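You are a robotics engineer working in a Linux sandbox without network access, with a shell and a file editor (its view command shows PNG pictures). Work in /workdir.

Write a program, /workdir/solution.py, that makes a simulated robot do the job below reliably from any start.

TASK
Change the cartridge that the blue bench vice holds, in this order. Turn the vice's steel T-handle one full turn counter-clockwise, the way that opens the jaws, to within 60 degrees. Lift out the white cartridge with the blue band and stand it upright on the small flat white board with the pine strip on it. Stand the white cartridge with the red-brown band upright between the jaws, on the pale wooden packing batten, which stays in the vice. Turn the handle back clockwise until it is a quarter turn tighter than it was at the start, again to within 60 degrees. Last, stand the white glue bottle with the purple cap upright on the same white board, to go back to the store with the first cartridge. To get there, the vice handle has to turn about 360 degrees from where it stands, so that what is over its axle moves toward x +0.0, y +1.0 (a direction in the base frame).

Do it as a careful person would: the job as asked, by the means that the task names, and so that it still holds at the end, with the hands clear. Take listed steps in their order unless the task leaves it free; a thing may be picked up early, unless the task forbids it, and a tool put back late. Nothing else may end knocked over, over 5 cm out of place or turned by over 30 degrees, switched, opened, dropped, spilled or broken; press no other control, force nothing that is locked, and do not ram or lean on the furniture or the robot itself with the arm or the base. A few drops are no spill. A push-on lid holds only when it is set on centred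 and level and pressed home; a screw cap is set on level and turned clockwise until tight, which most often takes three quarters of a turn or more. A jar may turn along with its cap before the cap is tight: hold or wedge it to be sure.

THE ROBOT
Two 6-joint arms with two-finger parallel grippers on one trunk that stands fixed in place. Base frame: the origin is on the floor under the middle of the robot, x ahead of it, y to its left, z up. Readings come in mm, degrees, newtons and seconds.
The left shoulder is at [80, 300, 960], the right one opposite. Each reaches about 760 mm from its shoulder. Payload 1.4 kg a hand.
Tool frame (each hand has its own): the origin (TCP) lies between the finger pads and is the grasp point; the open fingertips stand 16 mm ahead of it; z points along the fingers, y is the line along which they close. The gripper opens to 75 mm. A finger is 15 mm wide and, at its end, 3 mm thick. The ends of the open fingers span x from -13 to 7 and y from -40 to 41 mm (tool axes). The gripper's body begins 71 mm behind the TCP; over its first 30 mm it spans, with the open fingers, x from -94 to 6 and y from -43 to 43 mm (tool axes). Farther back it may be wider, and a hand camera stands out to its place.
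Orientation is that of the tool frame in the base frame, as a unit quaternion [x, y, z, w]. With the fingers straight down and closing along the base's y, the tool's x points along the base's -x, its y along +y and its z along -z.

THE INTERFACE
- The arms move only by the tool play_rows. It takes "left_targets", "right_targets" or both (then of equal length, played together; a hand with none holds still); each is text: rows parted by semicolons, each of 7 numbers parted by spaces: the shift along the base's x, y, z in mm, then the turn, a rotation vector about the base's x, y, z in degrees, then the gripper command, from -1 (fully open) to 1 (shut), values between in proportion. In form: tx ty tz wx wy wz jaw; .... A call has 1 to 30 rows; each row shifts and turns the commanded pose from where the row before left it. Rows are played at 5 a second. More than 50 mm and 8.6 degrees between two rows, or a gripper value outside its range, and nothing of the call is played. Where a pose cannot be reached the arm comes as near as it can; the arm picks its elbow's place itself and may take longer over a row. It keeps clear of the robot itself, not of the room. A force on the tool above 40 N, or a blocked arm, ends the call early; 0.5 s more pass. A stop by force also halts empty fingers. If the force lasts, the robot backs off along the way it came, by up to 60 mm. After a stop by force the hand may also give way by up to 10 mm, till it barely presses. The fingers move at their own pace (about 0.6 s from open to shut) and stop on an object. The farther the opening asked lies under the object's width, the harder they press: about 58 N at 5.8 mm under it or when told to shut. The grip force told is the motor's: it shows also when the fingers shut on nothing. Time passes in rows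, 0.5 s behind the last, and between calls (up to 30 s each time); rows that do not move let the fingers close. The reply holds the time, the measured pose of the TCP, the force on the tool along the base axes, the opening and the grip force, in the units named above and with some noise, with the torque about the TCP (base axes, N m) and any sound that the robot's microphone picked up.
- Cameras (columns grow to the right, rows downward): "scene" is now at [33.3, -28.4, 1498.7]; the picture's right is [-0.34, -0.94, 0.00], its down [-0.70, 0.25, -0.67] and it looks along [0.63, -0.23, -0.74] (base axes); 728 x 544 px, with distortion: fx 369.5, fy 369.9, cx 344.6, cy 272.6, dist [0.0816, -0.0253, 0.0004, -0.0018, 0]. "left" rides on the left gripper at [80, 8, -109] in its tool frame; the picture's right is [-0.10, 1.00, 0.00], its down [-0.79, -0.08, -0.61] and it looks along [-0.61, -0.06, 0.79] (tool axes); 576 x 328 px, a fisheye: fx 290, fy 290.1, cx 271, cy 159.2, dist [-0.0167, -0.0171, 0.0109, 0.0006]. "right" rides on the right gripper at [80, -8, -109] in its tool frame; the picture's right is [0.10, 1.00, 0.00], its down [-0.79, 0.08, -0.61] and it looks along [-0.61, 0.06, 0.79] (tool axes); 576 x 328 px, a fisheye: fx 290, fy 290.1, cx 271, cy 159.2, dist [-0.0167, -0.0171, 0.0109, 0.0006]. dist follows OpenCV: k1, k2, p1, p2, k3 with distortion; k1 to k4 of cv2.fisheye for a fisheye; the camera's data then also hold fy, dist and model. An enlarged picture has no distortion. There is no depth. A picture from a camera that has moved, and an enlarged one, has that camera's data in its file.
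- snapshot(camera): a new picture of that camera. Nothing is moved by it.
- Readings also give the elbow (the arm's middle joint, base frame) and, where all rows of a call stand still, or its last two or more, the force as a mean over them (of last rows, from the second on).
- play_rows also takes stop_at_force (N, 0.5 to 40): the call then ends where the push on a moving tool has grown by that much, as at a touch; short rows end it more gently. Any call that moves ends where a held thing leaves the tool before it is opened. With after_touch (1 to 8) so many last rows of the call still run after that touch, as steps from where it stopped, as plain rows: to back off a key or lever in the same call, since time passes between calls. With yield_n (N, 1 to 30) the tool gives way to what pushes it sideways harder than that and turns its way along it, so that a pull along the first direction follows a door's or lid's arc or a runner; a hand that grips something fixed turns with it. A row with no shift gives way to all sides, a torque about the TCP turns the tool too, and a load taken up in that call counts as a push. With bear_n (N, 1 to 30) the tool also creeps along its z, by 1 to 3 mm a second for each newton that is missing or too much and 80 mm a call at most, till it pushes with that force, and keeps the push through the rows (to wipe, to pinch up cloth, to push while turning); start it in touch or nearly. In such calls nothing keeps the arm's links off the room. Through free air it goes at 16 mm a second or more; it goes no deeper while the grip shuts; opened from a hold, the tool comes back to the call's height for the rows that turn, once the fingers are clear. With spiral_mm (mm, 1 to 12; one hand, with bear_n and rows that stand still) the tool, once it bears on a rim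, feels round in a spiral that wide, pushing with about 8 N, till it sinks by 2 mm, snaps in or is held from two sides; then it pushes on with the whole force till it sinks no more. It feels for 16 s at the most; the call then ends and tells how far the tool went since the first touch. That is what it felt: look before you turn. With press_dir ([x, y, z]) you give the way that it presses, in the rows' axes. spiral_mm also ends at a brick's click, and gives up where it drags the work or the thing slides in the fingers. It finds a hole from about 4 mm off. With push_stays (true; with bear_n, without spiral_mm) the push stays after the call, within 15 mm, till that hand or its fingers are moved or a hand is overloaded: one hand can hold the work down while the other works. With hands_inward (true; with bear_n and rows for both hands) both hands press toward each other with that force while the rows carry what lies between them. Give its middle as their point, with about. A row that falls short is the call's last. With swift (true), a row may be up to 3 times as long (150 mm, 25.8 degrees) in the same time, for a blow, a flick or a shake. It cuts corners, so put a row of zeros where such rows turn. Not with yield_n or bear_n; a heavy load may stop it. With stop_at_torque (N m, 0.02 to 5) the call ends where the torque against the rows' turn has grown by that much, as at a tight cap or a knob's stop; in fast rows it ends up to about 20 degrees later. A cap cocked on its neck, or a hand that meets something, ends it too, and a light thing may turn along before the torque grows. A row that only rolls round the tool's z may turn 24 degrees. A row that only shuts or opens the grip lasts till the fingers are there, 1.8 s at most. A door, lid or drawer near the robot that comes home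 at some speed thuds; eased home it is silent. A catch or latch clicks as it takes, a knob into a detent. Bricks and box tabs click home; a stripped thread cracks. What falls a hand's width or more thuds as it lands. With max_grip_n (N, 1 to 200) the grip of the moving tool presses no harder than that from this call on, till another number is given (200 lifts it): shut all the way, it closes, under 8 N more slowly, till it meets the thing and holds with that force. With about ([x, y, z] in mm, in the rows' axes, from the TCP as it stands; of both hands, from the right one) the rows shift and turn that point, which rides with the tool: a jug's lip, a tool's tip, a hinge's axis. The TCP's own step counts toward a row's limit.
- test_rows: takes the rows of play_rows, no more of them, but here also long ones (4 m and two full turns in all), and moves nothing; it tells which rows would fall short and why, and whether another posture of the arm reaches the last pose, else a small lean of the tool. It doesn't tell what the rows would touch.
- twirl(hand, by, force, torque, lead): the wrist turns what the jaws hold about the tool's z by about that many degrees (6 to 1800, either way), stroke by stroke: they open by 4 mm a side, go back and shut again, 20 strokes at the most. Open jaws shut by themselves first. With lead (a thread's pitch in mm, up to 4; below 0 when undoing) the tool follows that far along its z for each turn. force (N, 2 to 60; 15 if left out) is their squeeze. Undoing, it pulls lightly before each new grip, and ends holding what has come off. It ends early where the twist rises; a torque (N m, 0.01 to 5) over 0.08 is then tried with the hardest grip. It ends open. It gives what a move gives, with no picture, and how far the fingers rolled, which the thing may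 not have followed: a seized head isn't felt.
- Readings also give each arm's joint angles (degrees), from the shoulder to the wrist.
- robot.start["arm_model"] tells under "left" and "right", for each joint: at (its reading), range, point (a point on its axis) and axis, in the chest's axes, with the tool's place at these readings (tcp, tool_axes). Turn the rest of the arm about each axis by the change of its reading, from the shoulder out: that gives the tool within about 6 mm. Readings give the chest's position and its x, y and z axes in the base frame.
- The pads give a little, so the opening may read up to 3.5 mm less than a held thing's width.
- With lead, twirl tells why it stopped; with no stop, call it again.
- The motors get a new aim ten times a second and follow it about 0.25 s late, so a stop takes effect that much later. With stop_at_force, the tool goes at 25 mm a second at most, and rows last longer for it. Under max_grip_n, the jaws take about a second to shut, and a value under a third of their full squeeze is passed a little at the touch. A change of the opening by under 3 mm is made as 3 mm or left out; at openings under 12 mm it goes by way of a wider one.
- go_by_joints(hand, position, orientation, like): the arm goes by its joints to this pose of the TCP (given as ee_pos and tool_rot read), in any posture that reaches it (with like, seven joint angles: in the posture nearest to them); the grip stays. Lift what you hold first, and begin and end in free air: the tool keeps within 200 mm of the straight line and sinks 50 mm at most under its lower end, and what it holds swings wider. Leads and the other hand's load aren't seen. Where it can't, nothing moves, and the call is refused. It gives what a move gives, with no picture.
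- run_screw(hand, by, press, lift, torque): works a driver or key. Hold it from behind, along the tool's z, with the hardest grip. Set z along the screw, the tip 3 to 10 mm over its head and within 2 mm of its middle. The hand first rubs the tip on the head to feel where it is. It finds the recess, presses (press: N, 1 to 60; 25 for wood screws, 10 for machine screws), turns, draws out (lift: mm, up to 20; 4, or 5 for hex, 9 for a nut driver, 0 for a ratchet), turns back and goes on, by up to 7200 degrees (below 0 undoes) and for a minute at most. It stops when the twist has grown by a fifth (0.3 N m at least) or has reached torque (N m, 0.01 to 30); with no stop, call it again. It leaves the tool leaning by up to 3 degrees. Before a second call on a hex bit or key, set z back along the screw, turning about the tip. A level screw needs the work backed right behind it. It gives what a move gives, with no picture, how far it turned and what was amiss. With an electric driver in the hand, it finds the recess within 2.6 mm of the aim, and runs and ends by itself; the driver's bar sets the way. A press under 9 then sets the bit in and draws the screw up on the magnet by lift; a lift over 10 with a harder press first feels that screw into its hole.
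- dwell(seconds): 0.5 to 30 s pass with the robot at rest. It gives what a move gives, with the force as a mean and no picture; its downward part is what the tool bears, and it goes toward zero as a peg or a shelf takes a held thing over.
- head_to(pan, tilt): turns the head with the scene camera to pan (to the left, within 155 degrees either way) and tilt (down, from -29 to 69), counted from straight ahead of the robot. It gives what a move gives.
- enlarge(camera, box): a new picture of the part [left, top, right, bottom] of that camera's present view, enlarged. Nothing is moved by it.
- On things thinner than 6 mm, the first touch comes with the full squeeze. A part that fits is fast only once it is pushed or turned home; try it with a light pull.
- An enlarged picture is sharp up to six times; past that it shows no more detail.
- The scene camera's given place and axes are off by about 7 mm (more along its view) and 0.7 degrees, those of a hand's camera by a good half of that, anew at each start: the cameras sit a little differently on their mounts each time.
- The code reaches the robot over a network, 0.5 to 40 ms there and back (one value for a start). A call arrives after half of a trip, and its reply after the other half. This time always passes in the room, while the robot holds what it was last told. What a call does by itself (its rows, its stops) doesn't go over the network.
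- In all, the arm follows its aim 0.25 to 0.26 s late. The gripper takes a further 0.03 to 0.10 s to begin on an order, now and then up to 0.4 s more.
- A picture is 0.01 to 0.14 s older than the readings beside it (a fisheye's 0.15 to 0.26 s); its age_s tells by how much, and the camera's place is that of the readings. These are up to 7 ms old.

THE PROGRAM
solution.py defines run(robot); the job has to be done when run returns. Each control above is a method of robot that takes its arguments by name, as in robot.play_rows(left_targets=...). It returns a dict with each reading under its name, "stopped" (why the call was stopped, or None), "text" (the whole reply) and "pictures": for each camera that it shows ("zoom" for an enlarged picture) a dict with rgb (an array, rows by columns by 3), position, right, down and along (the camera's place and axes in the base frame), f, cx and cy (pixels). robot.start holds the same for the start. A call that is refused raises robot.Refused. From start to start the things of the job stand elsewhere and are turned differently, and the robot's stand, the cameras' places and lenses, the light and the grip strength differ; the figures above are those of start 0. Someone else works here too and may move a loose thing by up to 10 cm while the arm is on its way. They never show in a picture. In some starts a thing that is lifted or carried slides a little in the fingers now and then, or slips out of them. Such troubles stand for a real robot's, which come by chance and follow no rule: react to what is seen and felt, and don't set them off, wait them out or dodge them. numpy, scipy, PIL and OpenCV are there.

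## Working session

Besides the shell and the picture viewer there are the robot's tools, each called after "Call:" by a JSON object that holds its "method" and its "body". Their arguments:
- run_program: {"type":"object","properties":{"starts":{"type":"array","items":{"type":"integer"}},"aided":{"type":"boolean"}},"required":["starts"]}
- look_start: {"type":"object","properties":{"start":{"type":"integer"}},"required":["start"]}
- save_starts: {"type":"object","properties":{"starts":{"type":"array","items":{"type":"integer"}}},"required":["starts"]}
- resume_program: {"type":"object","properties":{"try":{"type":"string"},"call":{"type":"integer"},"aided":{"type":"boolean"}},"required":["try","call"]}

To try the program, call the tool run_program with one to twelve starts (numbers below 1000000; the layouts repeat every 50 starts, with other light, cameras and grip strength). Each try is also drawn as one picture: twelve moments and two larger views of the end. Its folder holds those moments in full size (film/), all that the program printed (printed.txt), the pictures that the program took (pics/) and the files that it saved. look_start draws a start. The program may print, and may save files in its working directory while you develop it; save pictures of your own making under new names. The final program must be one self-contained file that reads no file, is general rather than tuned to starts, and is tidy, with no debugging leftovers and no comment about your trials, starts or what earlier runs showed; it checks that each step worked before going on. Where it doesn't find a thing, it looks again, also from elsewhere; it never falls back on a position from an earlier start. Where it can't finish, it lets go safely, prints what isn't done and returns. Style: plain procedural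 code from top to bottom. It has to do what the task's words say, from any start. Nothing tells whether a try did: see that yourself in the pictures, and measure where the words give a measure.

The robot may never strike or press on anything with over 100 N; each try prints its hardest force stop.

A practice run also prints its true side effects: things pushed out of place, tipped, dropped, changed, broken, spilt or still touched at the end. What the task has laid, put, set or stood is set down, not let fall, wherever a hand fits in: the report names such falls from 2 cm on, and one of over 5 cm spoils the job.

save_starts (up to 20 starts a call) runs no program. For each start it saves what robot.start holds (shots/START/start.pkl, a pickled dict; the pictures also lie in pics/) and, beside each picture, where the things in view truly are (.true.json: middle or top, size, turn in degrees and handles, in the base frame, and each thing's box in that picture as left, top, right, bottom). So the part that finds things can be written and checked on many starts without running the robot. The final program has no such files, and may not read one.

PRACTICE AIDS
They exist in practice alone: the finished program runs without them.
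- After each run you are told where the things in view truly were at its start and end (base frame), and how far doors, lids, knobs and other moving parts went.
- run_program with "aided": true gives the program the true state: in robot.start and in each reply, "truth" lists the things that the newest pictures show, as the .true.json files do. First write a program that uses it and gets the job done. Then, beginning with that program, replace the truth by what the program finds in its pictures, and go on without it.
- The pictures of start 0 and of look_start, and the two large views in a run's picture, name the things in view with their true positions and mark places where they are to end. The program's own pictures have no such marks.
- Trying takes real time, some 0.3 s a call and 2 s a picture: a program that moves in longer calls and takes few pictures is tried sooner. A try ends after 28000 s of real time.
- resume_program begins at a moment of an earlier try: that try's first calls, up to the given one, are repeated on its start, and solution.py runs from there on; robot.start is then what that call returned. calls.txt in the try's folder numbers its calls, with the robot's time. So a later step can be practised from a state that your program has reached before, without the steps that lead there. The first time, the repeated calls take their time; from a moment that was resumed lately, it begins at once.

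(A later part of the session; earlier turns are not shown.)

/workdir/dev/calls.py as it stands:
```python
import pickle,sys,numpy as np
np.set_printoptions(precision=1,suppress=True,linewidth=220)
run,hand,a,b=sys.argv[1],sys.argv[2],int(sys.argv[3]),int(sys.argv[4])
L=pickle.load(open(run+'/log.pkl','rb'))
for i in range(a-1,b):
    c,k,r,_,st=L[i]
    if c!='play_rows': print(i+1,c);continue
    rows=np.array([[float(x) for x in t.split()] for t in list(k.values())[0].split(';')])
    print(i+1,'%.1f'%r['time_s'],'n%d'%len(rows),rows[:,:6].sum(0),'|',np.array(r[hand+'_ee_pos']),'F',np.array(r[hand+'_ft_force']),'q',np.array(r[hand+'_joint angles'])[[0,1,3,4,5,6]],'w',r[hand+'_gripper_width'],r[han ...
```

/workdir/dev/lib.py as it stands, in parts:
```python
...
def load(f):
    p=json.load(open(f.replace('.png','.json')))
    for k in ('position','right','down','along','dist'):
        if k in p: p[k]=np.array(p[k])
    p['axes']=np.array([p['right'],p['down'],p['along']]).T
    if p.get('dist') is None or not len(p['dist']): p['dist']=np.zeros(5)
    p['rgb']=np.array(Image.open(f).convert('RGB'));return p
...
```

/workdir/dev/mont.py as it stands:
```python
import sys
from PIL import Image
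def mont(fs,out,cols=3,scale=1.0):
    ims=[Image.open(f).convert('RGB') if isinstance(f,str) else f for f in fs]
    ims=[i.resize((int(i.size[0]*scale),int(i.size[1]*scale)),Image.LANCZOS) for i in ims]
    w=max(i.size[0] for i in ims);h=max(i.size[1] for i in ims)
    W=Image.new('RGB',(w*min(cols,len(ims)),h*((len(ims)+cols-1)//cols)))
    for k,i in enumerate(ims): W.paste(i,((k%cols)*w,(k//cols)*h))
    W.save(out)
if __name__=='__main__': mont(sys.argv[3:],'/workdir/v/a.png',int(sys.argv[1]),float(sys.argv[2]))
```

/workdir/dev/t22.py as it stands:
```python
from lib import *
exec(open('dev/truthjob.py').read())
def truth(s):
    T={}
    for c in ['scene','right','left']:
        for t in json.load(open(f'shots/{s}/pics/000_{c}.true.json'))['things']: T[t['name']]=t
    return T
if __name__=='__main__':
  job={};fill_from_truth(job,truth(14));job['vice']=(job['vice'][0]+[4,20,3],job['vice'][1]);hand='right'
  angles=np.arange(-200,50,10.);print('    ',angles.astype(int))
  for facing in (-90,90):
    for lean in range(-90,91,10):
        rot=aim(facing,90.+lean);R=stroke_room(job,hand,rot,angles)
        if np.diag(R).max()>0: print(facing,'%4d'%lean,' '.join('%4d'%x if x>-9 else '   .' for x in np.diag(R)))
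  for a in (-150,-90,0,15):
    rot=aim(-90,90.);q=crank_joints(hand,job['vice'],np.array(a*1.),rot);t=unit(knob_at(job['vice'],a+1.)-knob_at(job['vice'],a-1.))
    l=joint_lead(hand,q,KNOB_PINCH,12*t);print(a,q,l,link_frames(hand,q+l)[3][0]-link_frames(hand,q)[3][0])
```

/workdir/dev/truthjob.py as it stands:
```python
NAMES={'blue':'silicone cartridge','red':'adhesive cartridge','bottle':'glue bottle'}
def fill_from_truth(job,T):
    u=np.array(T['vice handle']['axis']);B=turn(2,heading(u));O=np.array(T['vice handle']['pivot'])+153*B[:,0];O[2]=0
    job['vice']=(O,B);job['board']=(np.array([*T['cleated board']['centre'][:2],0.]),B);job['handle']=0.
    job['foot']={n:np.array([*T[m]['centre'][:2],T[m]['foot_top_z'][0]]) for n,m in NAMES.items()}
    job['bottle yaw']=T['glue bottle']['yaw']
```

Call:
{"method": "resume_program", "body": {"try": "034_start41", "call": 616, "aided": true}}

```text
start 41: the program ran to its end; ended at 1082 s after 43 calls; force stops 0; side effects: wood glue is still touched; picture: runs/046_start41/film.png
truly, at the start (base frame, mm): vice handle middle [574.0, -148.0, 777.0], turned to 720.0 degrees (shut 0.0, open 4900.0); silicone cartridge middle [672.0, -20.0, 940.0], turned 45.0 degrees; cleated board middle [737.0, 211.0, 868.0], turned 135.0 degrees; adhesive cartridge middle [493.0, 278.0, 977.0], turned -11.0 degrees; pale batten middle [687.0, -35.0, 808.0], turned 45.0 degrees; glue bottle middle [578.0, 337.0, 947.0], turned 50.0 degrees; vice jaw middle [659.0, -62.0, 813.0], slid to 6.0 (shut -2.0, open 55.0); pine cleat middle [737.0, 211.0, 886.0], turned 135.0 degrees
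truly, at the end (base frame, mm): vice handle middle [574.0, -147.0, 777.0], turned to 804.1 degrees (shut 0.0, open 4900.0); silicone cartridge middle [688.0, 169.0, 995.0], turned 97.0 degrees; cleated board middle [737.0, 211.0, 868.0], turned 135.0 degrees; adhesive cartridge middle [673.0, -19.0, 940.0], turned -105.0 degrees; pale batten middle [698.0, -45.0, 808.0], turned 45.0 degrees; glue bottle middle [606.0, 252.0, 1008.0], turned -29.0 degrees; left cleat screw middle [687.0, 260.0, 884.0], slid to 26.0 (shut -1.0, open 27.0); pine cleat middle [737.0, 211.0, 886.0], turned 135.0 degrees; front right carcass screw middle [791.0, 480.0, 1023.0], slid to 0.0 (shut -1.0, open 23.0); back right carcass screw middle [918.0, 352.0, 1023.0], slid to 0.0 (shut -1.0, open 23.0); vice jaw middle [659.0, -62.0, 813.0], slid to 6.9 (shut -2.0, open 55.0); worktop end piece middle [949.0, 69.0, 914.0], turned 45.0 degrees
truly, parts that move: vice handle turns from 0 (shut) to 4900 (open) degrees: 720 at the start, 368.1 to 804.1 on the way, 804.1 at the end; vice jaw slides from -2 (shut) to 55 (open) mm: 6 at the start, 2.1 to 6.9 on the way, 6.9 at the end; back right carcass screw slides from -1 (shut) to 23 (open) mm: 0 at the start, 0 to 0 on the way, 0 at the end; front right carcass screw slides from -1 (shut) to 23 (open) mm: 0 at the start, 0 to 0 on the way, 0 at the end; left cleat screw slides from -1 (shut) to 27 (open) mm: 26 at the start, 26 to 26 on the way, 26 at the end
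1035.0]}
620 [583.9, 345.4, 948.1] [-0.329, 0.809, 0.155, 0.462] 45.9
620 {'name': 'glue bottle', 'centre': [577.0, 338.0, 949.0], 'size': [66.0, 42.0, 175.0], 'yaw': 45.0, 'tilt': 11, 'foot_top_z': [858.0, 1041.0]}
620 h {'name': 'glue bottle', 'centre': [577.0, 338.0, 949.0], 'size': [66.0, 42.0, 175.0], 'yaw': 45.0, 'tilt': 11, 'foot_top_z': [858.0, 1041.0]}
621 [584.0, 345.4, 948.3] [-0.329, 0.809, 0.155, 0.462] 56.9
621 {'name': 'glue bottle', 'centre': [578.0, 336.0, 949.0], 'size': [66.0, 42.0, 175.0], 'yaw': 45.0, 'tilt': 10, 'foot_top_z': [858.0, 1040.0]}
621 h {'name': 'glue bottle', 'centre': [578.0, 336.0, 949.0], 'size': [66.0, 42.0, 175.0], 'yaw': 45.0, 'tilt': 10, 'foot_top_z': [858.0, 1040.0]}
622 [584.7, 345.6, 949.2] [-0.33, 0.807, 0.155, 0.465] 45.2
622 {'name': 'glue bottle', 'centre': [577.0, 338.0, 949.0], 'size': [66.0, 42.0, 175.0], 'yaw': 48.0, 'tilt': 11, 'foot_top_z': [858.0, 1041.0]}
622 h {'name': 'glue bottle', 'centre': [577.0, 338.0, 949.0], 'size': [66.0, 42.0, 175.0], 'yaw': 48.0, 'tilt': 11, 'foot_top_z': [858.0, 1041.0]}
623 [585.7, 345.9, 971.2] [-0.33, 0.811, 0.159, 0.456] 45.2
623 {'name': 'glue bottle', 'centre': [579.0, 338.0, 969.0], 'size': [66.0, 42.0, 175.0], 'yaw': 48.0, 'tilt': 11, 'foot_top_z': [877.0, 1061.0]}
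623 h {'name': 'glue bottle', 'centre': [579.0, 338.0, 969.0], 'size': [66.0, 42.0, 175.0], 'yaw': 48.0, 'tilt': 11, 'foot_top_z': [877.0, 1061.0]}
624 [587.1, 344.7, 986.8] [-0.331, 0.807, 0.154, 0.464] 45.2
624 {'name': 'glue bottle', 'centre': [580.0, 337.0, 985.0], 'size': [66.0, 42.0, 175.0], 'yaw': 48.0, 'tilt': 11, 'foot_top_z': [893.0, 1077.0]}
624 h {'name': 'glue bottle', 'centre': [580.0, 337.0, 985.0], 'size': [66.0, 42.0, 175.0], 'yaw': 48.0, 'tilt': 11, 'foot_top_z': [893.0, 1077.0]}
625 [613.8, 242.3, 1023.3] [0.25, 0.832, -0.16, 0.468] 45.2
625 {'name': 'glue bottle', 'centre': [607.0, 250.0, 1020.0], 'size': [66.0, 42.0, 175.0], 'yaw': -29.0, 'tilt': 16, 'foot_top_z': [927.0, 1112.0]}
625 h {'name': 'glue bottle', 'centre': [607.0, 250.0, 1020.0], 'size': [66.0, 42.0, 175.0], 'yaw': -29.0, 'tilt': 16, 'foot_top_z': [927.0, 1112.0]}
626 [612.6, 245.0, 1009.9] [0.246, 0.839, -0.166, 0.457] 45.2
626 {'name': 'glue bottle', 'centre': [606.0, 252.0, 1008.0], 'size': [66.0, 42.0, 175.0], 'yaw': -29.0, 'tilt': 17, 'foot_top_z': [915.0, 1100.0]}
626 h {'name': 'glue bottle', 'centre': [606.0, 252.0, 1008.0], 'size': [66.0, 42.0, 175.0], 'yaw': -29.0, 'tilt': 17, 'foot_top_z': [915.0, 1100.0]}
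```

```bash
cd /workdir && grep -v " h " runs/046_start41/printed.txt | head -12; P=runs/046_start41/pics; ls $P | grep png | tr '\n' ' '; python3 dev/mont.py 3 1.0 $(ls $P/*_left.png | sed -n '2,7p')
```

```text
616 {'name': 'glue bottle', 'centre': [578.0, 337.0, 947.0], 'size': [66.0, 42.0, 175.0], 'yaw': 50.0, 'tilt': 0, 'foot_top_z': [860.0, 1035.0]}
617 [583.9, 341.3, 947.7] [-0.327, 0.812, 0.147, 0.46] 75.0
617 {'name': 'glue bottle', 'centre': [578.0, 337.0, 948.0], 'size': [66.0, 42.0, 175.0], 'yaw': 50.0, 'tilt': 0, 'foot_top_z': [860.0, 1035.0]}
618 [584.5, 342.0, 947.8] [-0.328, 0.811, 0.148, 0.462] 75.0
618 {'name': 'glue bottle', 'centre': [578.0, 337.0, 948.0], 'size': [66.0, 42.0, 175.0], 'yaw': 50.0, 'tilt': 0, 'foot_top_z': [860.0, 1035.0]}
619 [584.3, 342.4, 947.4] [-0.328, 0.811, 0.149, 0.462] 75.0
619 {'name': 'glue bottle', 'centre': [578.0, 337.0, 948.0], 'size': [66.0, 42.0, 175.0], 'yaw': 50.0, 'tilt': 1, 'foot_top_z': [860.0, 1035.0]}
620 [583.9, 345.4, 948.1] [-0.329, 0.809, 0.155, 0.462] 45.9
620 {'name': 'glue bottle', 'centre': [577.0, 338.0, 949.0], 'size': [66.0, 42.0, 175.0], 'yaw': 45.0, 'tilt': 11, 'foot_top_z': [858.0, 1041.0]}
621 [584.0, 345.4, 948.3] [-0.329, 0.809, 0.155, 0.462] 56.9
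621 {'name': 'glue bottle', 'centre': [578.0, 336.0, 949.0], 'size': [66.0, 42.0, 175.0], 'yaw': 45.0, 'tilt': 10, 'foot_top_z': [858.0, 1040.0]}
622 [584.7, 345.6, 949.2] [-0.33, 0.807, 0.155, 0.465] 45.2
674_left.png 675_scene.png 676_left.png 677_zoom.png 679_scene.png 680_left.png 681_zoom.png 683_scene.png 684_left.png 685_zoom.png 687_scene.png 688_left.png 689_zoom.png 691_scene.png 692_left.png 693_zoom.png 695_scene.png 696_left.png 697_zoom.png 699_scene.png 700_left.png 701_zoom.png 703_scene.png 704_left.png 705_zoom.png 707_scene.png 708_left.png 709_zoom.png 711_scene.png 712_left.png 713_zoom.png 715_scene.png 716_left.png 717_zoom.png 
```

View /workdir/v/a.png

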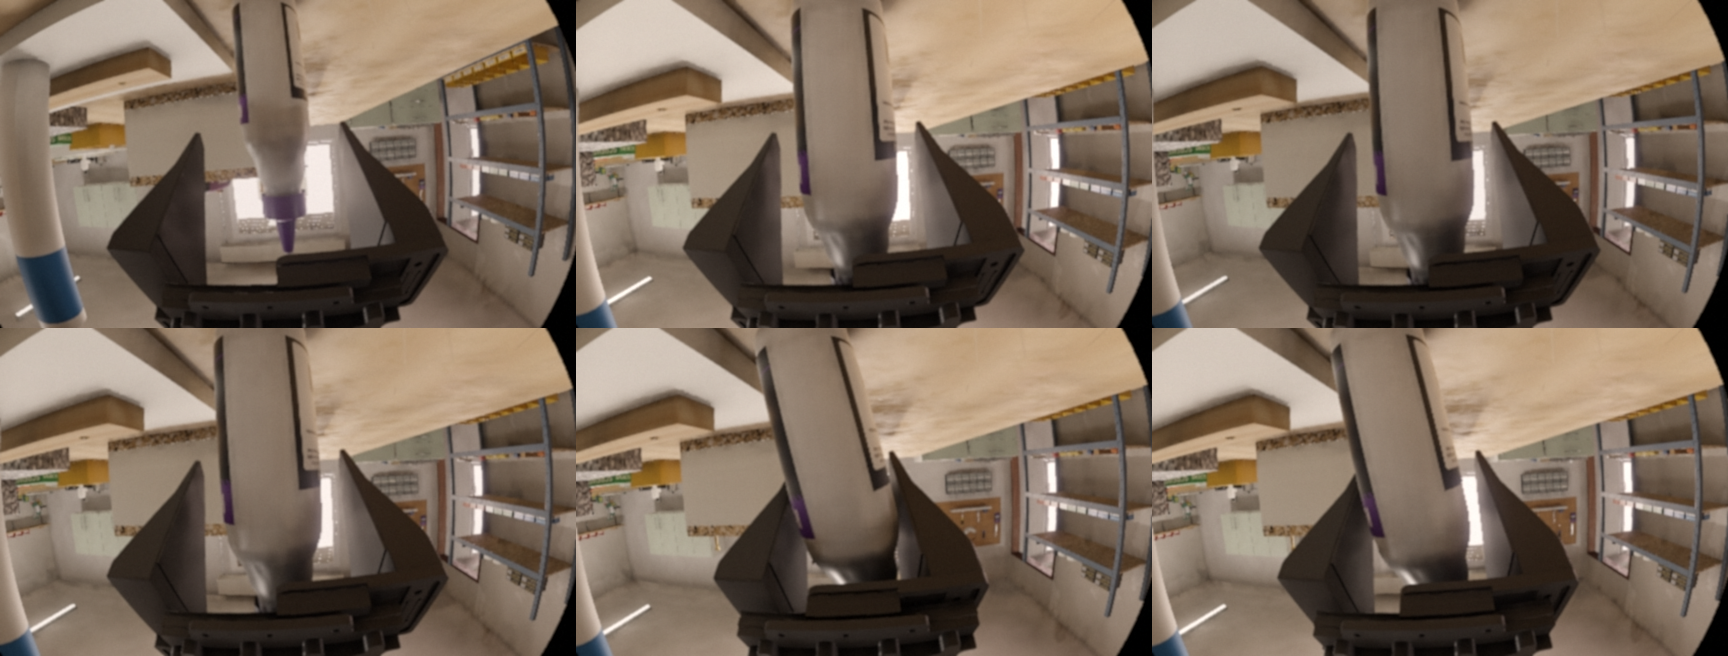

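```bash
cd /workdir && python3 - <<'E'
import glob,re
rows=[]
for f in sorted(glob.glob('runs/0[23]*/notes.txt')):
    cur=None
    for l in open(f):
        m=re.match(r"\d+ (blue|red|bottle) \{.*'pitch': ([\d.]+)",l)
        if m:
            cur=dict(run=f.split('/')[1],name=m[1],pitch=float(m[2]),again=[])
            if m[1]=='bottle': rows.append(cur)
        elif cur is not None:
            t=l.split()
            if len(t)>2 and t[1]=='again': cur['again']+= [t[2],t[3]]
            if len(t)>2 and t[1]=='gripped': cur['w']=t[2]; cur['dy']=round((float(t[-2])-float(t[-1])+90)%180-90) if t[-1][-1]!=']' else None
            if len(t)>2 and t[1]=='sag': cur['sag']=t[2:4]
            if len(t)>3 and t[1]=='held' and t[3]=='bottle': cur['held']=l.split(']',1)[1].strip()
for r in sorted(rows,key=lambda r:r['pitch']):
    if 'w' in r: print(r['run'],r['pitch'],r['w'],r['again'],r.get('dy'),r.get('sag'),r.get('held'))
E
```

```text
024_start73 22.0 37.50 [] -4 ['52', '-9.00'] [25.7  2.7  1.5  0.   0. ] 0.00
027_start117 22.0 39.30 [] -10 ['34', '-4.00'] [  7.8 -12.7  -4.7  -0.7  -1.2] 0.53
027_start118 22.0 48.50 ['48.60', '48.50'] -29 ['177', '-3.00'] [-9.8  5.   8.3  3.1  0.5] 0.46
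032_start89 22.0 39.40 [] 5 ['130', '-6.00'] [11.5 -5.6 -6.2 -4.8  1.1] 0.67
024_start14 28.0 40.00 [] 11 ['0', '0'] [ 4.   6.3 -1.9  1.9 -0.9] 0.67
024_start24 28.0 38.20 [] 4 ['41', '-10.00'] [ 7.4 11.9 12.7  1.  -0.5] 0.52
026_start67 28.0 38.10 [] -6 ['47', '-11.00'] [ 11.1 -12.4   1.3   2.1  -1.7] 0.56
027_start121 28.0 48.50 ['48.20', '48.50'] -30 ['146', '-3.00'] [19.3 -3.5 19.   0.4  0.1] 0.27
027_start67 28.0 40.20 [] -13 ['6', '-3.50'] [ 10.7 -10.7 -10.4   2.2  -1.4] 0.57
032_start122 28.0 40.50 [] 20 ['0', '0'] [20.2 11.2 19.2 -2.6  3.1] 0.55
034_start46 28.0 40.30 [] 10 ['58', '-4.00'] [ 13.7 -18.6  18.7   0.6   1.1] 0.61
024_start0 34.0 38.20 [] -14 ['42', '-11.00'] [-5.  17.4 20.7 -1.6  3.8] 0.57
024_start1 34.0 41.40 [] -18 ['68', '3.00'] [ -9.4  -6.7 -12.9  -0.8   1.9] 0.26
024_start13 34.0 39.60 [] -2 ['52', '3.50'] [-10.5 -15.7  15.8   0.8  -1.7] 0.62
024_start25 34.0 36.90 [] 2 ['36', '-12.00'] [  6.8 -10.2  14.9  -0.4   2.6] 0.66
024_start27 34.0 40.70 [] 6 ['52', '-7.00'] [ 19.1  -8.5 -11.6   6.9  -0.9] 0.51
024_start28 34.0 46.50 ['45.50', '46.50'] 0 ['130', '4.50'] [ 10.5 -10.3  -0.3   3.8  -0.4] 0.64
024_start29 34.0 38.90 [] 31 ['24', '-7.00'] [-31.7 -30.9   6.7  -3.4  -2.1] 0.38
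024_start65 34.0 47.20 ['47.20', '47.20'] -7 ['44', '-10.00'] [ 0.6  3.  21.5 -7.8  3.3] 0.62
024_start69 34.0 39.30 [] 4 ['13', '-8.00'] [ 0.2 -2.6  4.2  1.1  2.4] 0.61
026_start53 34.0 43.90 ['45.20', '43.90', '43.90', '43.90'] 0 ['141', '2.00'] [12.4 -6.5 10.4 -1.3  1.5] 0.61
026_start56 34.0 39.40 [] 27 ['83', '-3.00'] [-12.6   5.    4.8  -4.3   0.3] 0.56
027_start102 34.0 42.20 [] -19 ['115', '5.00'] [-10.2  -6.4  15.7  -0.2   0.3] 0.34
027_start106 34.0 41.00 [] 22 ['29', '40.00'] [  0.7 -28.4   9.4   9.8   0. ] 0.43
027_start116 34.0 46.20 ['48.00', '46.20', '46.20', '46.20'] -27 ['5', '-10.00'] [ 4.3  2.9 10.6  0.6 -1.8] 0.54
027_start119 34.0 39.40 [] 5 ['15', '-8.00'] [11.5 -8.   4.6 -0.5  4.1] 0.62
030_start38 34.0 38.80 [] 10 ['38', '-11.00'] [-2.6  2.2  9.6  0.   0. ] 0.00
030_start83 34.0 49.40 ['49.40', '49.40'] 31 ['0', '0'] [ 2.6 -4.4  1.4  0.4 -0.9] 0.56
030_start88 34.0 40.00 [] 11 ['65', '-6.00'] [-13.7   7.7  10.2   0.    0. ] 0.00
032_start127 34.0 40.30 [] 7 ['55', '6.00'] [ 15.1 -15.  -10.2   7.4   0.2] 0.48
032_start133 34.0 49.00 ['49.30', '49.00'] 31 ['10', '-5.50'] [  8.3 -14.3   4.8   1.3   1.2] 0.64
032_start138 34.0 41.30 [] 10 ['14', '-3.00'] [ 9.3 25.5  8.6  0.   0. ] 0.00
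032_start188 34.0 39.90 [] 12 ['8', '-7.00'] [ 9.5 15.7  6.9 -0.5  0.1] 0.63
032_start238 34.0 40.70 [] 11 ['22', '-7.00'] [ 7.4  6.5  9.7 -2.9  1.1] 0.66
032_start80 34.0 46.80 ['46.30', '46.80'] -1 ['57', '-3.00'] [-1.5  8.4 13.8 -1.9  4.6] 0.67
032_start81 34.0 39.00 [] 0 ['61', '-5.00'] [-4.1  5.7 16.4 -1.2  3.4] 0.63
032_start87 34.0 39.30 [] 6 None None
032_start87 34.0 45.30 ['45.50', '45.30'] 0 ['202', '-5.00'] [14.2 -5.4 15.8  3.1 -0.1] 0.68
034_start41 34.0 45.90 ['45.20', '45.90'] -5 ['40', '-9.00'] [15.8 -9.5 17.5 -2.1  3.6] 0.62
```

```bash
cd /workdir && cat runs/044_start46/printed.txt | cut -c1-900; cat runs/044_start46/solution.py | tail -20; sed -n '276,292p' runs/033_start46/calls.txt; cat dev/t6.py
```

```text
time_s: 494.0
left_ee_pos: [642.8, -4.3, 1018.8]
left_tool_rot: [0.199, 0.817, -0.115, 0.529]
left_ft_force: [2.5, -0.8, -0.8]
left_ft_torque: [0.0, 0.02, 0.0]
left_gripper_width: 34.6
left_grasp_force: 50.4
left_joint angles: [28.1, 44.3, 0.0, 57.4, 12.7, 91.9, -0.6]
left_elbow: [240.1, 203.8, 1148.9]
right_ee_pos: [-73.5, -718.2, 1236.4]
right_tool_rot: [0.699, 0.509, -0.408, 0.291]
right_ft_force: [0.7, 0.3, -1.8]
right_ft_torque: [-0.05, 0.05, -0.03]
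right_gripper_width: 50.2
right_grasp_force: 0.1
right_joint angles: [-107.3, 11.1, 0.0, 48.8, 60.0, 91.0, 0.0]
right_elbow: [38.9, -367.0, 1219.1]
left joints allow a turn about the tool's z of: [110.0, -120.0]
chest position: [0.0, -0.1, 960.1]
chest axes: [[1.0, 0.0, -0.0001], [0.0, 1.0, 0.0], [0.0001, 0.0, 1.0]]
head pan, tilt: [13.6, 43.2]
34.6 [642.8, -4.4, 1018.4]
import numpy as np
def run(robot):
    print(robot.start['text'][:1200])
    robot.snapshot(camera='left'); robot.head_to(pan=5,tilt=46); robot.enlarge(camera='scene',box=[220,180,470,368])
    r=robot.dwell(seconds=0.5); print(r['left_gripper_width'],r['left_ee_pos'])
276 484.3 s play_rows
277 485.5 s play_rows
278 486.8 s play_rows
279 489.3 s play_rows
280 490.9 s play_rows
281 494.0 s play_rows
282 496.3 s play_rows
283 498.7 s play_rows
284 501.0 s play_rows
285 502.4 s play_rows
286 504.1 s play_rows
287 511.1 s play_rows
288 512.2 s play_rows
289 513.5 s head_to
290 513.5 s enlarge
291 515.0 s head_to
292 515.0 s enlarge
from t22 import *
import time
def note(*a): pass
def plan(job):
    out='';worst=99
    for name in ('blue','blue','red','bottle'):
        if in_place(job,name): continue
        o=best_option(job,name)[1]
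        if o is None: return out+' | FAIL '+name,-99
        h=o['hand'];feet=goal_feet(job,name,o['spot'])
        pl=plan_carry(job,h,name,planned_hold(name,o['pitch']),np.r_[lift_feet(job['foot'][name])[-1],o['yaw']],[feet])
        if pl is None: return out+' | NOROUTE '+name,-99
        out+=f" | {name} {o['merit']:3.0f} {h[0]} p{o['pitch']:2.0f} y{o['yaw']:4.0f},{pl[1]:4.0f} s{o['spot']} n{len(pl[3])}"
        job['foot'][name]=feet[0];worst=min(worst,o['merit'])
    return out,worst
def job_of(s,shift=(0,0,0)):
    job={'offset':{h:np.zeros(3) for h in SIDE}};fill_from_truth(job,truth(s));shift=np.array(shift,float);job['middle']=turn(2,pickle.load(open(f'/workdir/shots/{s}/start.pkl','rb'))['head pan, tilt'][0])@[550,0,900.];job['parked']={h:parking_pose(h,work_spots(job),False) for h in SIDE}
    for k in ('vice','board'): job[k]=(job[k][0]+shift,job[k][1])
    job['foot']={n:f+shift for n,f in job['foot'].items()}
    return job
if __name__=='__main__':
  for s in eval(sys.argv[1]):
    for shift in eval(sys.argv[2]):
        job=job_of(s,(*shift,0));t0=time.time();v,b=job['vice'],job['board']
        head=f"{s:2d} v{v[0][:2].round()} yaw{heading(v[1][:,0]):3.0f} b{((b[0]-v[0])@v[1])[:2].round()}"
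        print(head,plan(job)[0],'%.1f'%(time.time()-t0),flush=True)
```

```bash
cd /workdir && ls runs/044_start46/pics; cat dev/t22.py | head -60; python3 dev/mont.py 2 1.2 runs/044_start46/pics/*left.png runs/044_start46/pics/*zoom.png
```

```text
325_left.json
325_left.png
327_zoom.json
327_zoom.png
from lib import *
exec(open('dev/truthjob.py').read())
def truth(s):
    T={}
    for c in ['scene','right','left']:
        for t in json.load(open(f'shots/{s}/pics/000_{c}.true.json'))['things']: T[t['name']]=t
    return T
if __name__=='__main__':
  job={};fill_from_truth(job,truth(14));job['vice']=(job['vice'][0]+[4,20,3],job['vice'][1]);hand='right'
  angles=np.arange(-200,50,10.);print('    ',angles.astype(int))
  for facing in (-90,90):
    for lean in range(-90,91,10):
        rot=aim(facing,90.+lean);R=stroke_room(job,hand,rot,angles)
        if np.diag(R).max()>0: print(facing,'%4d'%lean,' '.join('%4d'%x if x>-9 else '   .' for x in np.diag(R)))
  for a in (-150,-90,0,15):
    rot=aim(-90,90.);q=crank_joints(hand,job['vice'],np.array(a*1.),rot);t=unit(knob_at(job['vice'],a+1.)-knob_at(job['vice'],a-1.))
    l=joint_lead(hand,q,KNOB_PINCH,12*t);print(a,q,l,link_frames(hand,q+l)[3][0]-link_frames(hand,q)[3][0])
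```

View /workdir/v/a.png

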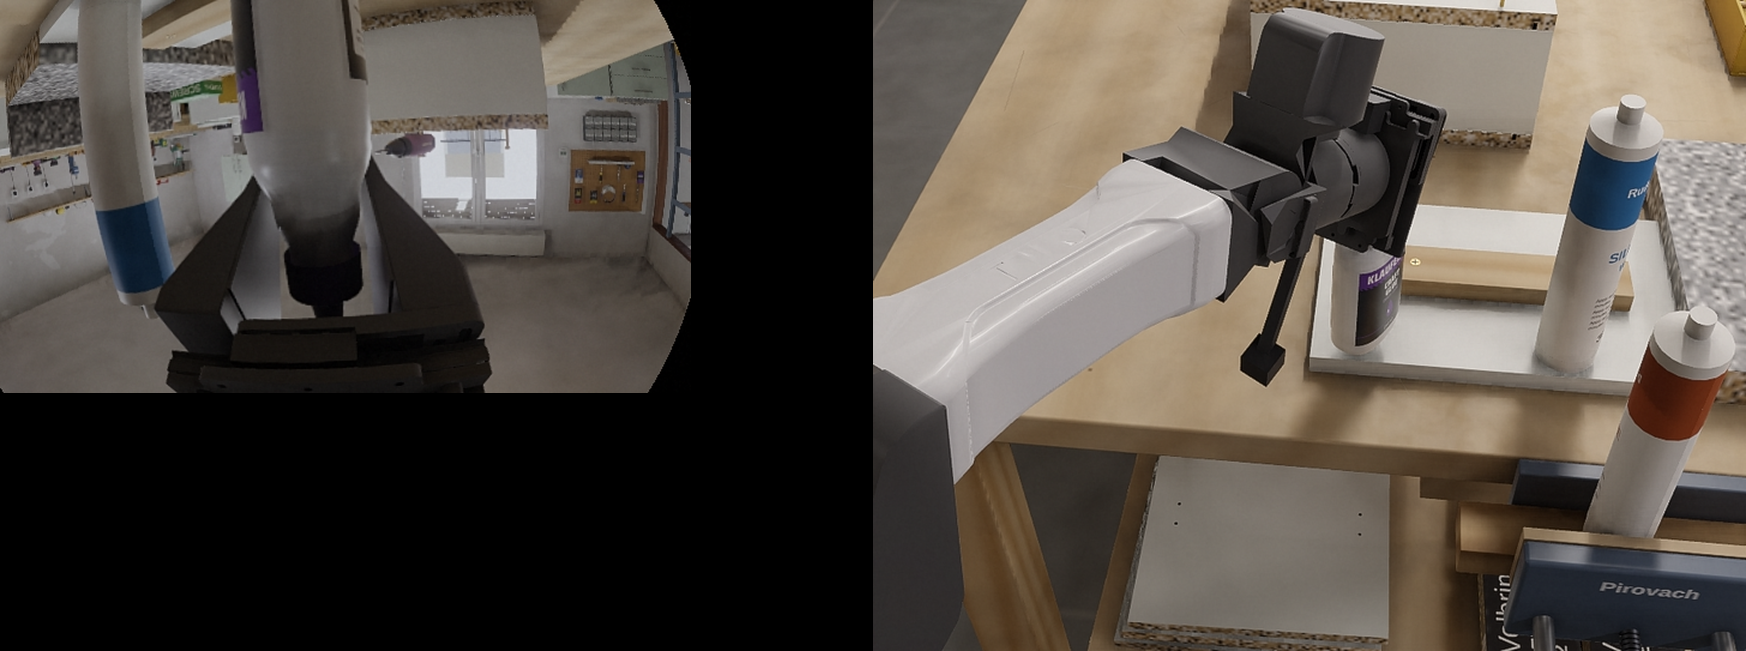

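```bash
cd /workdir && grep -H "slipped" runs/*/printed.txt | cut -c1-160; echo; grep -c "blocked" runs/0[23]*/notes.txt | grep -v ":0"; echo; grep -H " slide " runs/0[23]*/notes.txt | python3 -c "
import sys,re
for l in sys.stdin:
    v=[float(x) for x in re.search(r'\[(.*)\]',l)[1].split()]
    if abs(v[2])>9 or abs(v[0])>11: print(l.strip())
"; cat dev/lag.py | head -50
```

```text
runs/014_start11/printed.txt:The blue-band cartridge has slipped out of the fingers.
runs/014_start12/printed.txt:The blue-band cartridge has slipped out of the fingers.
runs/016_start22/printed.txt:The glue bottle has slipped out of the fingers.
runs/026_start56/printed.txt:The blue-band cartridge has slipped out of the fingers.
runs/027_start117/printed.txt:The blue-band cartridge has slipped out of the fingers.
runs/032_start138/printed.txt:The blue-band cartridge has slipped out of the fingers.
runs/032_start87/printed.txt:The blue-band cartridge has slipped out of the fingers.
runs/032_start87/printed.txt:The red-band cartridge has slipped out of the fingers.
runs/032_start87/printed.txt:The glue bottle has slipped out of the fingers.
runs/033_start46/printed.txt:The blue-band cartridge has slipped out of the fingers.
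runs/033_start46/printed.txt:The glue bottle has slipped out of the fingers.

runs/024_start65/notes.txt:1
runs/024_start69/notes.txt:1
runs/024_start73/notes.txt:1
runs/025_start69/notes.txt:1
runs/027_start102/notes.txt:1
runs/027_start116/notes.txt:1
runs/027_start119/notes.txt:1
runs/027_start121/notes.txt:1
runs/034_start40/notes.txt:38
runs/034_start41/notes.txt:21

import pickle,sys,glob,os,numpy as np
from scipy.spatial.transform import Rotation as R
np.set_printoptions(precision=1,suppress=True,linewidth=220)
out=[]
for d in sorted(glob.glob('runs/0[23][0-9]_start*')):
    if not os.path.exists(d+'/log.pkl'): continue
    L=pickle.load(open(d+'/log.pkl','rb'))
    cmd={'left':np.array([400.,300,890]),'right':np.array([400.,-300,890])}
    rot={h:R.from_quat([0,1,0,0]) for h in cmd}; ok={h:True for h in cmd}; last={h:cmd[h].copy() for h in cmd}
    for i,e in enumerate(L):
        c,k,r=e[:3]
        if c!='play_rows': continue
        for key in k:
            if not key.endswith('_targets'): continue
            h=key.split('_')[0]
            rows=np.array([[float(x) for x in t.split()] for t in k[key].split(';')])
            st=r.get('stopped') or ''
            n=len(rows)
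            if 'row' in st:
                try:n=int(st.split('row ')[1].split()[0])
                except: pass
            for w in rows[:n]:
                cmd[h]=cmd[h]+w[:3]; rot[h]=R.from_rotvec(w[3:6],degrees=True)*rot[h]
            m=np.array(r[h+'_ee_pos']); mr=R.from_quat(r[h+'_tool_rot'])
            if ok[h]:
                load=e[4].get('load') if len(e)>4 else None
                out.append((d,i+1,h,cmd[h]-m,cmd[h]-last[h],np.degrees((rot[h]*mr.inv()).magnitude()),st,load,n,len(rows),np.array(r[h+'_joint angles'])[[0,1,3,4,5,6]],r[h+'_gripper_width'],np.array(r[h+'_ft_force']),np.array(r[h+'_ft_torque']),rows,e[4]['offset'][h] if len(e)>4 and 'offset' in e[4] else np.zeros(3)))
            if st: ok[h]=False
            last[h]=m
pickle.dump(out,open('dev/lag.pkl','wb'))
free=[o for o in out if not o[6]]
print(len(free))
e=np.array([o[3] for o in free if o[7] is None and o[11]>60]);print('empty mean',e.mean(0),e.std(0))
ld=[o for o in free if o[7]]
print('loaded lag pct',np.percentile([np.linalg.norm(o[3]) for o in ld],[50,75,90,95,99,100]))
print('loaded rot pct',np.percentile([o[5] for o in ld],[50,75,90,95,99,100]))
for o in sorted(free,key=lambda o:-np.linalg.norm(o[3]))[:25]: print(o[0][5:],o[1],o[2],o[3],'%.0f'%np.linalg.norm(o[3]),'%.1f'%o[5],o[7],o[8],o[10])
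print()
for o in out:
    if 'blocked' in o[6]: print(o[0][5:],o[1],o[2],'after',o[3],'vs before',o[4],'%.1f'%o[5],o[7],o[8],o[9],o[10],o[11])
```

```bash
cd /workdir && grep -n "blocked" runs/034_start40/notes.txt | head -3 | cut -c1-250; N=$(grep blocked runs/034_start40/notes.txt | head -1 | cut -d' ' -f1); python3 dev/calls.py runs/034_start40 right $((N-14)) $((N+10)) | cut -c1-200; for r in 035 036 037 038 039 040 041 042 043; do echo "== $r"; cut -c1-200 runs/${r}_start40/printed.txt | head -14; done
```

```text
81:161 STOP stopped in row 5 (right hand): the arm was blocked; the commanded pose is now the measured one
82:162 STOP stopped in row 6 (right hand): the arm was blocked; the commanded pose is now the measured one
83:164 STOP stopped in row 6 (right hand): the arm was blocked; the commanded pose is now the measured one
147 enlarge
148 head_to
149 enlarge
150 266.9 n30 [ 640.5  636.4 -224.1    5.5    0.9  128. ] | [ 559.5  -86.8 1011.4] F [-4.1 -2.8  0.4] q [25.8 19.1 94.9  4.8 98.3 -1. ] w 74.6 0.1  []
151 269.4 n10 [-158.7  289.9   50.7   16.3  -13.4   36.7] | [ 403.9  202.2 1065.7] F [0.2 0.4 1.8] q [ 55.8  24.8  92.6 -20.2  90.7   0. ] w 74.6 0.1  []
152 270.6 n3 [-0.7 -2.3 -7.6 -0.4  0.4  0.3] | [ 402.5  201.1 1059.9] F [ 0.1 -0.3  0.7] q [ 55.8  24.8  93.7 -20.8  90.6   0. ] w 74.6 0.0  []
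153 snapshot
154 272.2 n4 [-2.2 25.9  8.3  3.8 -2.   0.3] | [ 399.8  224.5 1058.9] F [-2.5 -5.3 -0.1] q [ 57.4  28.6  91.1 -25.1  91.5   0.6] w 74.6 0.1  []
155 273.3 n3 [ 0.4  2.   7.5  0.7 -0.5 -0.2] | [ 400.5  227.2 1066.8] F [-2.7 -3.9 -0.6] q [ 57.5  28.8  90.2 -25.5  91.5   0.5] w 74.6 0.0  []
156 snapshot
157 275.2 n5 [31.1 48.8 -6.   1.2 -0.7 -0.5] | [ 432.2  275.6 1067.5] F [-2.8 -5.3 -0.5] q [ 57.7  42.1  70.5 -21.3  92.4   0.5] w 74.6 0.1  []
158 276.4 n3 [-0.5  0.3 -5.3 -0.5  0.3  0.2] | [ 432.1  276.5 1062.2] F [-5.2 -8.9 -0.2] q [ 57.7  42.6  70.1 -20.5  92.4   0.5] w 74.6 0.1  []
159 277.7 n3 [0. 0. 0. 0. 0. 0.] | [ 431.2  277.3 1062.1] F [-3.6 -6.5  0.2] q [ 57.8  42.6  70.1 -20.5  92.4   0.6] w 45.8 53.6  []
160 280.7 n11 [ 0.2 -1.8 90.5  7.1 -4.5 -0. ] | [ 432.5  277.7 1085.7] F [ -7.  -11.5  -8.7] q [ 57.7  42.3  64.4 -13.9  92.3   0.4] w 45.7 53.9  []
161 282.7 n5 [-0.7 -1.4  9.2  0.5 -0.2 -0. ] | [ 430.6  275.2 1063.3] F [ 0.2  1.5 -1.9] q [57.7 43.3 62.7 -7.6 92.2  0.9] w 45.7 54.4 stopped in row 5 (right hand): the arm was blocked; the comm []
162 284.9 n6 [-0.4 -1.3 28.9  3.9 -2.7 -0.1] | [ 431.5  276.1 1061.7] F [-1.8 -2.6 -1.9] q [57.7 43.4 63.7 -9.5 92.4  1. ] w 45.7 53.8 stopped in row 6 (right hand): the arm was blocked; the comm []
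163 286.6 n6 [-1.1 -1.9 29.8  3.3 -2.3  0. ] | [ 431.5  276.  1063.9] F [ 3.4  6.2 -0.2] q [ 57.7  43.2  64.  -10.   92.4   0.7] w 45.6 53.4  []
164 288.9 n6 [-1.  -1.7 27.9  3.1 -2.1  0.1] | [ 430.2  275.5 1061.4] F [-1.1 -1.2 -1.1] q [57.7 43.1 64.3 -9.7 92.3  0.8] w 45.6 52.8 stopped in row 6 (right hand): the arm was blocked; the comm []
165 291.1 n8 [-0.2 -2.1 37.8  4.7 -3.3 -0.1] | [ 430.3  274.3 1063.8] F [ 2.3  4.4 -2.8] q [ 57.7  42.6  65.3 -11.1  92.4   0.6] w 45.6 53.2  []
166 293.4 n6 [ 0.  -0.3 28.   2.9 -1.9  0. ] | [ 428.9  272.9 1061.1] F [-1.3 -3.1 -1.8] q [57.7 42.6 64.2 -8.1 92.2  0.6] w 45.6 53.0 stopped in row 6 (right hand): the arm was blocked; the comm []
167 295.6 n6 [ 0.8  0.4 30.8  4.1 -2.6 -0. ] | [ 428.9  272.5 1060.7] F [ 0.1 -0.1 -0.9] q [57.7 42.6 64.1 -7.7 92.2  0.6] w 45.6 53.2 stopped in row 6 (right hand): the arm was blocked; the comm []
168 297.3 n6 [ 0.8  0.7 31.2  4.2 -2.7 -0.1] | [ 429.4  272.2 1062.4] F [ 3.6  6.6 -0.8] q [57.7 42.5 64.  -7.8 92.3  0.5] w 45.6 53.1  []
169 299.5 n6 [ 0.5  1.  29.8  4.2 -2.6 -0.1] | [ 429.1  272.9 1060.9] F [-1.9 -1.5  0.1] q [57.7 42.6 64.6 -8.8 92.2  0.6] w 45.6 53.2 stopped in row 6 (right hand): the arm was blocked; the comm []
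170 301.8 n8 [ 0.7  0.3 38.9  5.6 -3.5 -0.1] | [ 430.1  273.2 1063.5] F [ 3.4  4.9 -1. ] q [ 57.7  42.3  65.8 -11.2  92.4   0.4] w 45.6 52.6  []
171 304.0 n6 [ 0.1  0.5 28.4  3.1 -1.8  0.1] | [ 428.7  273.  1060.8] F [-2.1 -1.9 -1. ] q [57.8 42.7 63.8 -7.4 92.3  0.6] w 45.6 52.4 stopped in row 6 (right hand): the arm was blocked; the comm []
== 035
step 7 t 279.6 [ 431.3  277.1 1062.2] lag [2.2 3.9 4.2] F [-1.3 -2.7 -0.4] None
step 7 t 281.6 [ 431.2  277.2 1062.4] lag [2.3 3.8 9. ] F [-1.  -1.3  0.2] None
step 7 t 283.5 [ 431.2  277.2 1062.9] lag [ 2.3  3.8 13.5] F [0.2 1.1 1.4] None
step 7 t 285.4 [ 431.1  277.3 1063.2] lag [ 2.4  3.7 18.2] F [1.7 1.2 1.3] None
step 7 t 287.3 [ 431.3  277.2 1063.7] lag [ 2.2  3.8 22.7] F [1.2 2.6 0.3] None
step 7 t 289.2 [ 431.3  277.2 1063.9] lag [ 2.2  3.8 27.5] F [1.7 1.  0.1] None
step 7 t 291.7 [ 431.4  277.  1062.7] lag [ 2.1  4.  33.7] F [-0.6 -0.7 -0.3] stopped in row 7 (right hand): the arm was blocked; the commanded pose is now the measured one
== 036
lift 11 t 280.4 [ 432.9  277.8 1120.2] lag [ 0.6  3.2 56.2] F [ -6.5 -11.7  -9.4] None
rest 8 t 282.5 [ 432.8  277.9 1120.5] lag [ 0.7  3.1 55.9] F [-4.5 -7.2 -7. ] None
rest 8 t 284.7 [ 432.7  278.1 1120.6] lag [ 0.8  2.9 55.8] F [-4.5 -7.  -7.8] None
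rest 8 t 286.8 [ 432.6  278.2 1120.7] lag [ 0.9  2.8 55.7] F [-3.7 -7.6 -5.8] None
rest1 1 t 287.5 [ 432.7  278.4 1120.3] lag [ 0.8  2.6 56.1] F [-3.9 -8.1 -7.5] None
rest1 1 t 288.2 [ 432.7  278.4 1120.3] lag [ 0.8  2.6 56.1] F [-4.1 -8.2 -7.2] None
rest1 1 t 288.9 [ 432.7  278.5 1120.3] lag [ 0.8  2.5 56.1] F [-4.6 -8.  -6.8] None
step 7 t 290.9 [ 432.9  279.  1122.5] lag [ 0.6  2.  56.9] F [-3.3 -5.2 -5.8] None
step 7 t 292.8 [ 432.1  279.4 1125.6] lag [ 1.4  1.6 56.8] F [-3.6 -8.2 -6.6] None
step 7 t 294.7 [ 432.5  279.5 1127.2] lag [ 1.   1.5 58.2] F [-3.3 -7.4 -6.2] None
step 7 t 296.6 [ 433.1  279.6 1133.1] lag [ 0.4  1.4 55.3] F [-5.8 -8.1 -6.8] None
nudge 5 t 298.7 [ 432.   278.8 1100. ] lag [ 1.5  2.2 92.4] F [ 0.9  1.  -1.7] stopped in row 5 (right hand): the arm was blocked; the commanded pose is now the measured one
== 037
lift 11 t 280.4 [ 432.9  277.8 1120.2] lag [ 0.6  3.2 56.2] F [ -6.5 -11.7  -9.4] None
nudge0 3 t 282.1 [ 431.2  276.6 1085.5] lag [ 2.3  4.4 90.9] F [ 0.4  1.1 -1.5] stopped in row 3 (right hand): the arm was blocked; the commanded pose is now the measured one
== 038
lift 11 t 280.4 [ 432.9  277.8 1120.2] lag [ 0.6  3.2 56.2] F [ -6.5 -11.7  -9.4] None
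up20 9 t 282.7 [ 433.4  280.2 1141.7] lag [ 0.1  0.8 54.7] F [-3.7 -6.  -7. ] None
side 10 t 285.3 [ 448.1  270.1 1140.3] lag [ 2.4  0.3 56.1] F [-5.4 -6.4 -7.2] None
side back 10 t 288.3 [ 431.8  278.4 1103.2] lag [ 1.7  2.6 93.2] F [ 0.5  0.7 -1.2] stopped in row 10 (right hand): the arm was blocked; the commanded pose is now the measured one
== 039
lift 12 t 280.6 [ 433.9  279.7 1151.7] lag [-0.4  1.3 54.7] F [-4.5 -8.2 -8.2] None
down 7 t 283.1 [ 432.6  278.3 1109.9] lag [ 0.9  2.7 91.5] F [ 0.6  1.4 -1.5] stopped in row 7 (right hand): the arm was blocked; the commanded pose is now the measured one
== 040
up20 8O ['[ 1.5  1.9 10.4] F12', 'B', 'B']
dn20 8O ['B', '[  2.9   6.  -57.7] F17', 'B']
dn5 ['B', 'B', 'B']
dn5 O ['B', 'B', 'B']
nudge ['B', '[  3.4   6.4 -32.3] F16', '[  2.6   5.3 -25.8] F17']
nudge O ['[  2.9   4.8 -26.2] F16', 'B', '[  3.7   5.2 -36.8] F18']
side ['B', '[ 17.7  -7.7 -19.4] F17', '[ 14.3 -10.   -3.5] F19']
side 8O ['[15.3 -8.  -9.3] F13', '[16.3 -8.8 -9.1] F12', '[15.6 -9.  -8.7] F8']
dn3 6O ['B', 'B', 'B']
dn1 6O ['B', 'B', '[ 0.4  0.5 -7.4] F6']
up1 ['[ 0.4  0.8 -8.7] F12', '[ 0.3  0.2 -7.6] F12', '[ 0.6  1.2 -9.4] F11']
prep failed
up5 6O ['[ 0.8  1.  -9.3] F13', '[  1.7   2.3 -10.4] F10', '[ 0.9  1.3 -7.5] F12']
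dn20 ['B', '[  3.2   5.5 -60.8] F15', 'B']
== 041
up [-2.   3.1 79. ] [-7.   3.  -6.2] 
[10.0, -10.0, 0.0] [  3.8  -2.1 -15.8] [ 6.  -3.  -1.2] 
   rest [ 0.   0.  -0.1] [ 5.8 -3.  -0.4] 
   rest [0. 0. 0.] [ 5.4 -3.9 -2. ] 
[-3.0] [ 0.9 -0.4 -6.5] [12.7 -5.8  2.3] 
   rest [ 0.1  0.1 -0.5] [ 8.  -4.1  0.4] 
   rest [0.  0.  0.1] [ 8.4 -3.3 -0.8] 
[-3.0, 0.0] [-0.2  0.1 -0.9] [ 8.1 -3.3 -0.6] 
   rest [ 0.   0.  -0.1] [ 7.4 -4.   0.5] 
   rest [0. 0. 0.] [ 6.5 -3.2 -0.4] 
[10.0, -10.0, 0.0, 0.0] [ 0.4 -0.2  0.6] [ 6.8 -3.4  0.1] 
   rest [ 0.   0.  -0.1] [ 6.6 -3.3 -0.2] 
   rest [0. 0. 0.] [ 7.4 -3.2 -0.9] 
[10.0, -10.0, 0.0, 0.0, 0.0] [0.1 0.7 4.2] [ 6.4 -2.7  0.3] 
== 042
up [-2.   3.1 79. ] [-7.   3.  -6.2] 
[10.0, -10.0] [  3.8  -2.1 -15.8] [ 6.  -3.  -1.2] 
[-3.0, 0.0] [ 1.  -0.5 -7.3] [ 7.3 -3.4 -0.1] 
[-3.0, 0.0] [ 0.6  0.  -2. ] [ 8.3 -3.7 -0.4] 
[0.7, 0.0] [0. 0. 0.] [ 7.2 -3.9 -0.4] 
[0.7, 0.0] [0.  0.2 0.2] [ 5.2 -3.5 -2.5] 
[0.7, 0.0] [0.  0.1 0.1] [ 4.2 -1.8 -2. ] 
[0.7, 0.0] [-0.3  0.3  0.3] [ 0.9 -1.1 -4.8] 
[0.7, 0.0] [0.  0.  0.2] [ 1.4 -0.4 -5.2] 
[0.7, 0.0] [0.  0.1 1.7] [-2.   0.  -6.7] 
[0.7, 0.0] [0.  0.1 0.3] [-1.4  0.5 -5.3] 
[0.7, 0.0] [0. 0. 2.] [-2.3  0.5 -5.9] 
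[0.7, 0.0] [-0.1  0.1  0.3] [-1.6  0.  -5.7] 
[0.7, 0.0] [-0.2  0.3  0.4] [-8.   3.2 -8.5] 
== 043
lift [ 2.3  3.2 85. ] lag 56.5 [-4.6 -8.3 -8.3] 12.6 
top [0.8 0.9 8.8] lag 55.7 [-4.2 -6.4 -7.6] 10.8 
  dn [ -1.9  -1.8 -35.9] lag 91.2 [ 0.4  1.6 -1. ] 1.9 B
again [ 3.5  4.4 27.1] lag 47.9 [-4.  -6.6 -6.6] 10.2 
top [-0.1  0.   7.5] lag 48.4 [-5.3 -8.9 -6.9] 12.4 
  dn [0.  0.  0.1] lag 47.9 [-5.5 -8.6 -7.6] 12.7 
  dn [-0.3  0.3  0. ] lag 47.5 [-3.9 -6.4 -6.6] 10.0 
  dn [0.  0.1 0. ] lag 47.1 [-4.  -5.9 -5.8] 9.2 
  dn [ 0.   0.  -0.1] lag 46.8 [-2.7 -6.4 -6. ] 9.2 
  dn [ -1.4  -2.2 -35.8] lag 82.2 [-0.2  0.9 -1.8] 2.0 B
again [ 2.5  2.2 22.2] lag 54.0 [-3.5 -6.8 -7.6] 10.8 
top [ 0.7 -0.1 13.2] lag 48.8 [-5.  -9.  -8.1] 13.1 
  dn [-0.3  0.2 -0.3] lag 48.7 [-4.7 -7.  -7.2] 11.1 
  dn [ -1.7  -2.5 -35.3] lag 83.5 [ 0.4  0.9 -2. ] 2.2 B
```

```bash
cd /workdir && cat runs/043_start40/solution.py | head -40; python3 - <<'E'
import pickle
L=pickle.load(open('/workdir/runs/034_start40/log.pkl','rb'))
print(L[159][1]); print(L[158][2]['right_ee_pos'],L[158][2]['right_tool_rot'])
E
```

```text
import numpy as np
from scipy.spatial.transform import Rotation as R
np.set_printoptions(precision=1,suppress=True,linewidth=200)
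H='right'
def run(robot):
    S={'r':robot.start,'cmd':np.array(robot.start['right_ee_pos'])+[2.4,3.8,-0.5]}
    def go(tag,rows,**k):
        rows=np.array(rows,float).reshape(-1,6); a=P(); S['cmd']=S['cmd']+rows[:,:3].sum(0)
        S['r']=robot.play_rows(**{H+'_targets':'; '.join(' '.join('%.3f'%x for x in (*w,1)) for w in rows)},**k)
        F=np.array(S['r'][H+'_ft_force'])
        if tag: print(tag,P()-a,'lag %.1f'%np.linalg.norm(S['cmd']-P()),F,'%.1f'%np.linalg.norm(F),'B' if S['r']['stopped'] else '')
        if S['r']['stopped']: S['cmd']=a
        return S['r']['stopped']
    P=lambda:np.array(S['r'][H+'_ee_pos']); Q=lambda:R.from_quat(S['r']['right_tool_rot'])
    up=np.array([0,0,1.,0.13,-0.082,0]);z=np.array([0,0,1.,0,0,0]); O=np.zeros(6)
    q0=Q(); go('lift',[up*11]*5+[z*12]*6+[z*6,z*3,z*2,z*2,z*1,z,O]); p0=P()
    for n in range(5):
        go('top',[z]*8+[O]*2)
        for i in range(25):
            if go('  dn',[z*-0.4]+[O]*4): break
        d=np.r_[p0-P(),(q0*Q().inv()).as_rotvec(degrees=True)]
        go('again',[d/8]*8+[z*3,z*3,z*2,z*2,z*1,z,O])
{'right_targets': '0.178 0.281 6.060 0.785 -0.493 -0.001 1.000; 0.242 0.381 10.486 1.356 -0.852 -0.001 1.000; 0.126 0.197 11.069 1.427 -0.897 -0.001 1.000; -0.006 -0.013 11.096 1.427 -0.897 -0.001 1.000; -0.129 -0.208 10.559 1.356 -0.852 -0.001 1.000; -0.113 -0.181 6.118 0.785 -0.493 -0.000 1.000; -0.021 -0.402 6.432 0.000 -0.004 -0.000 1.000; -0.040 -0.701 11.110 -0.000 -0.006 -0.000 1.000; -0.046 -0.710 11.109 -0.001 -0.006 -0.000 1.000; -0.029 -0.415 6.432 -0.001 -0.003 -0.000 1.000; 0.000 0.000 0.000 0.000 0.000 0.000 1.000'}
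[431.2, 277.3, 1062.1] [-0.332, 0.639, 0.325, 0.613]
```

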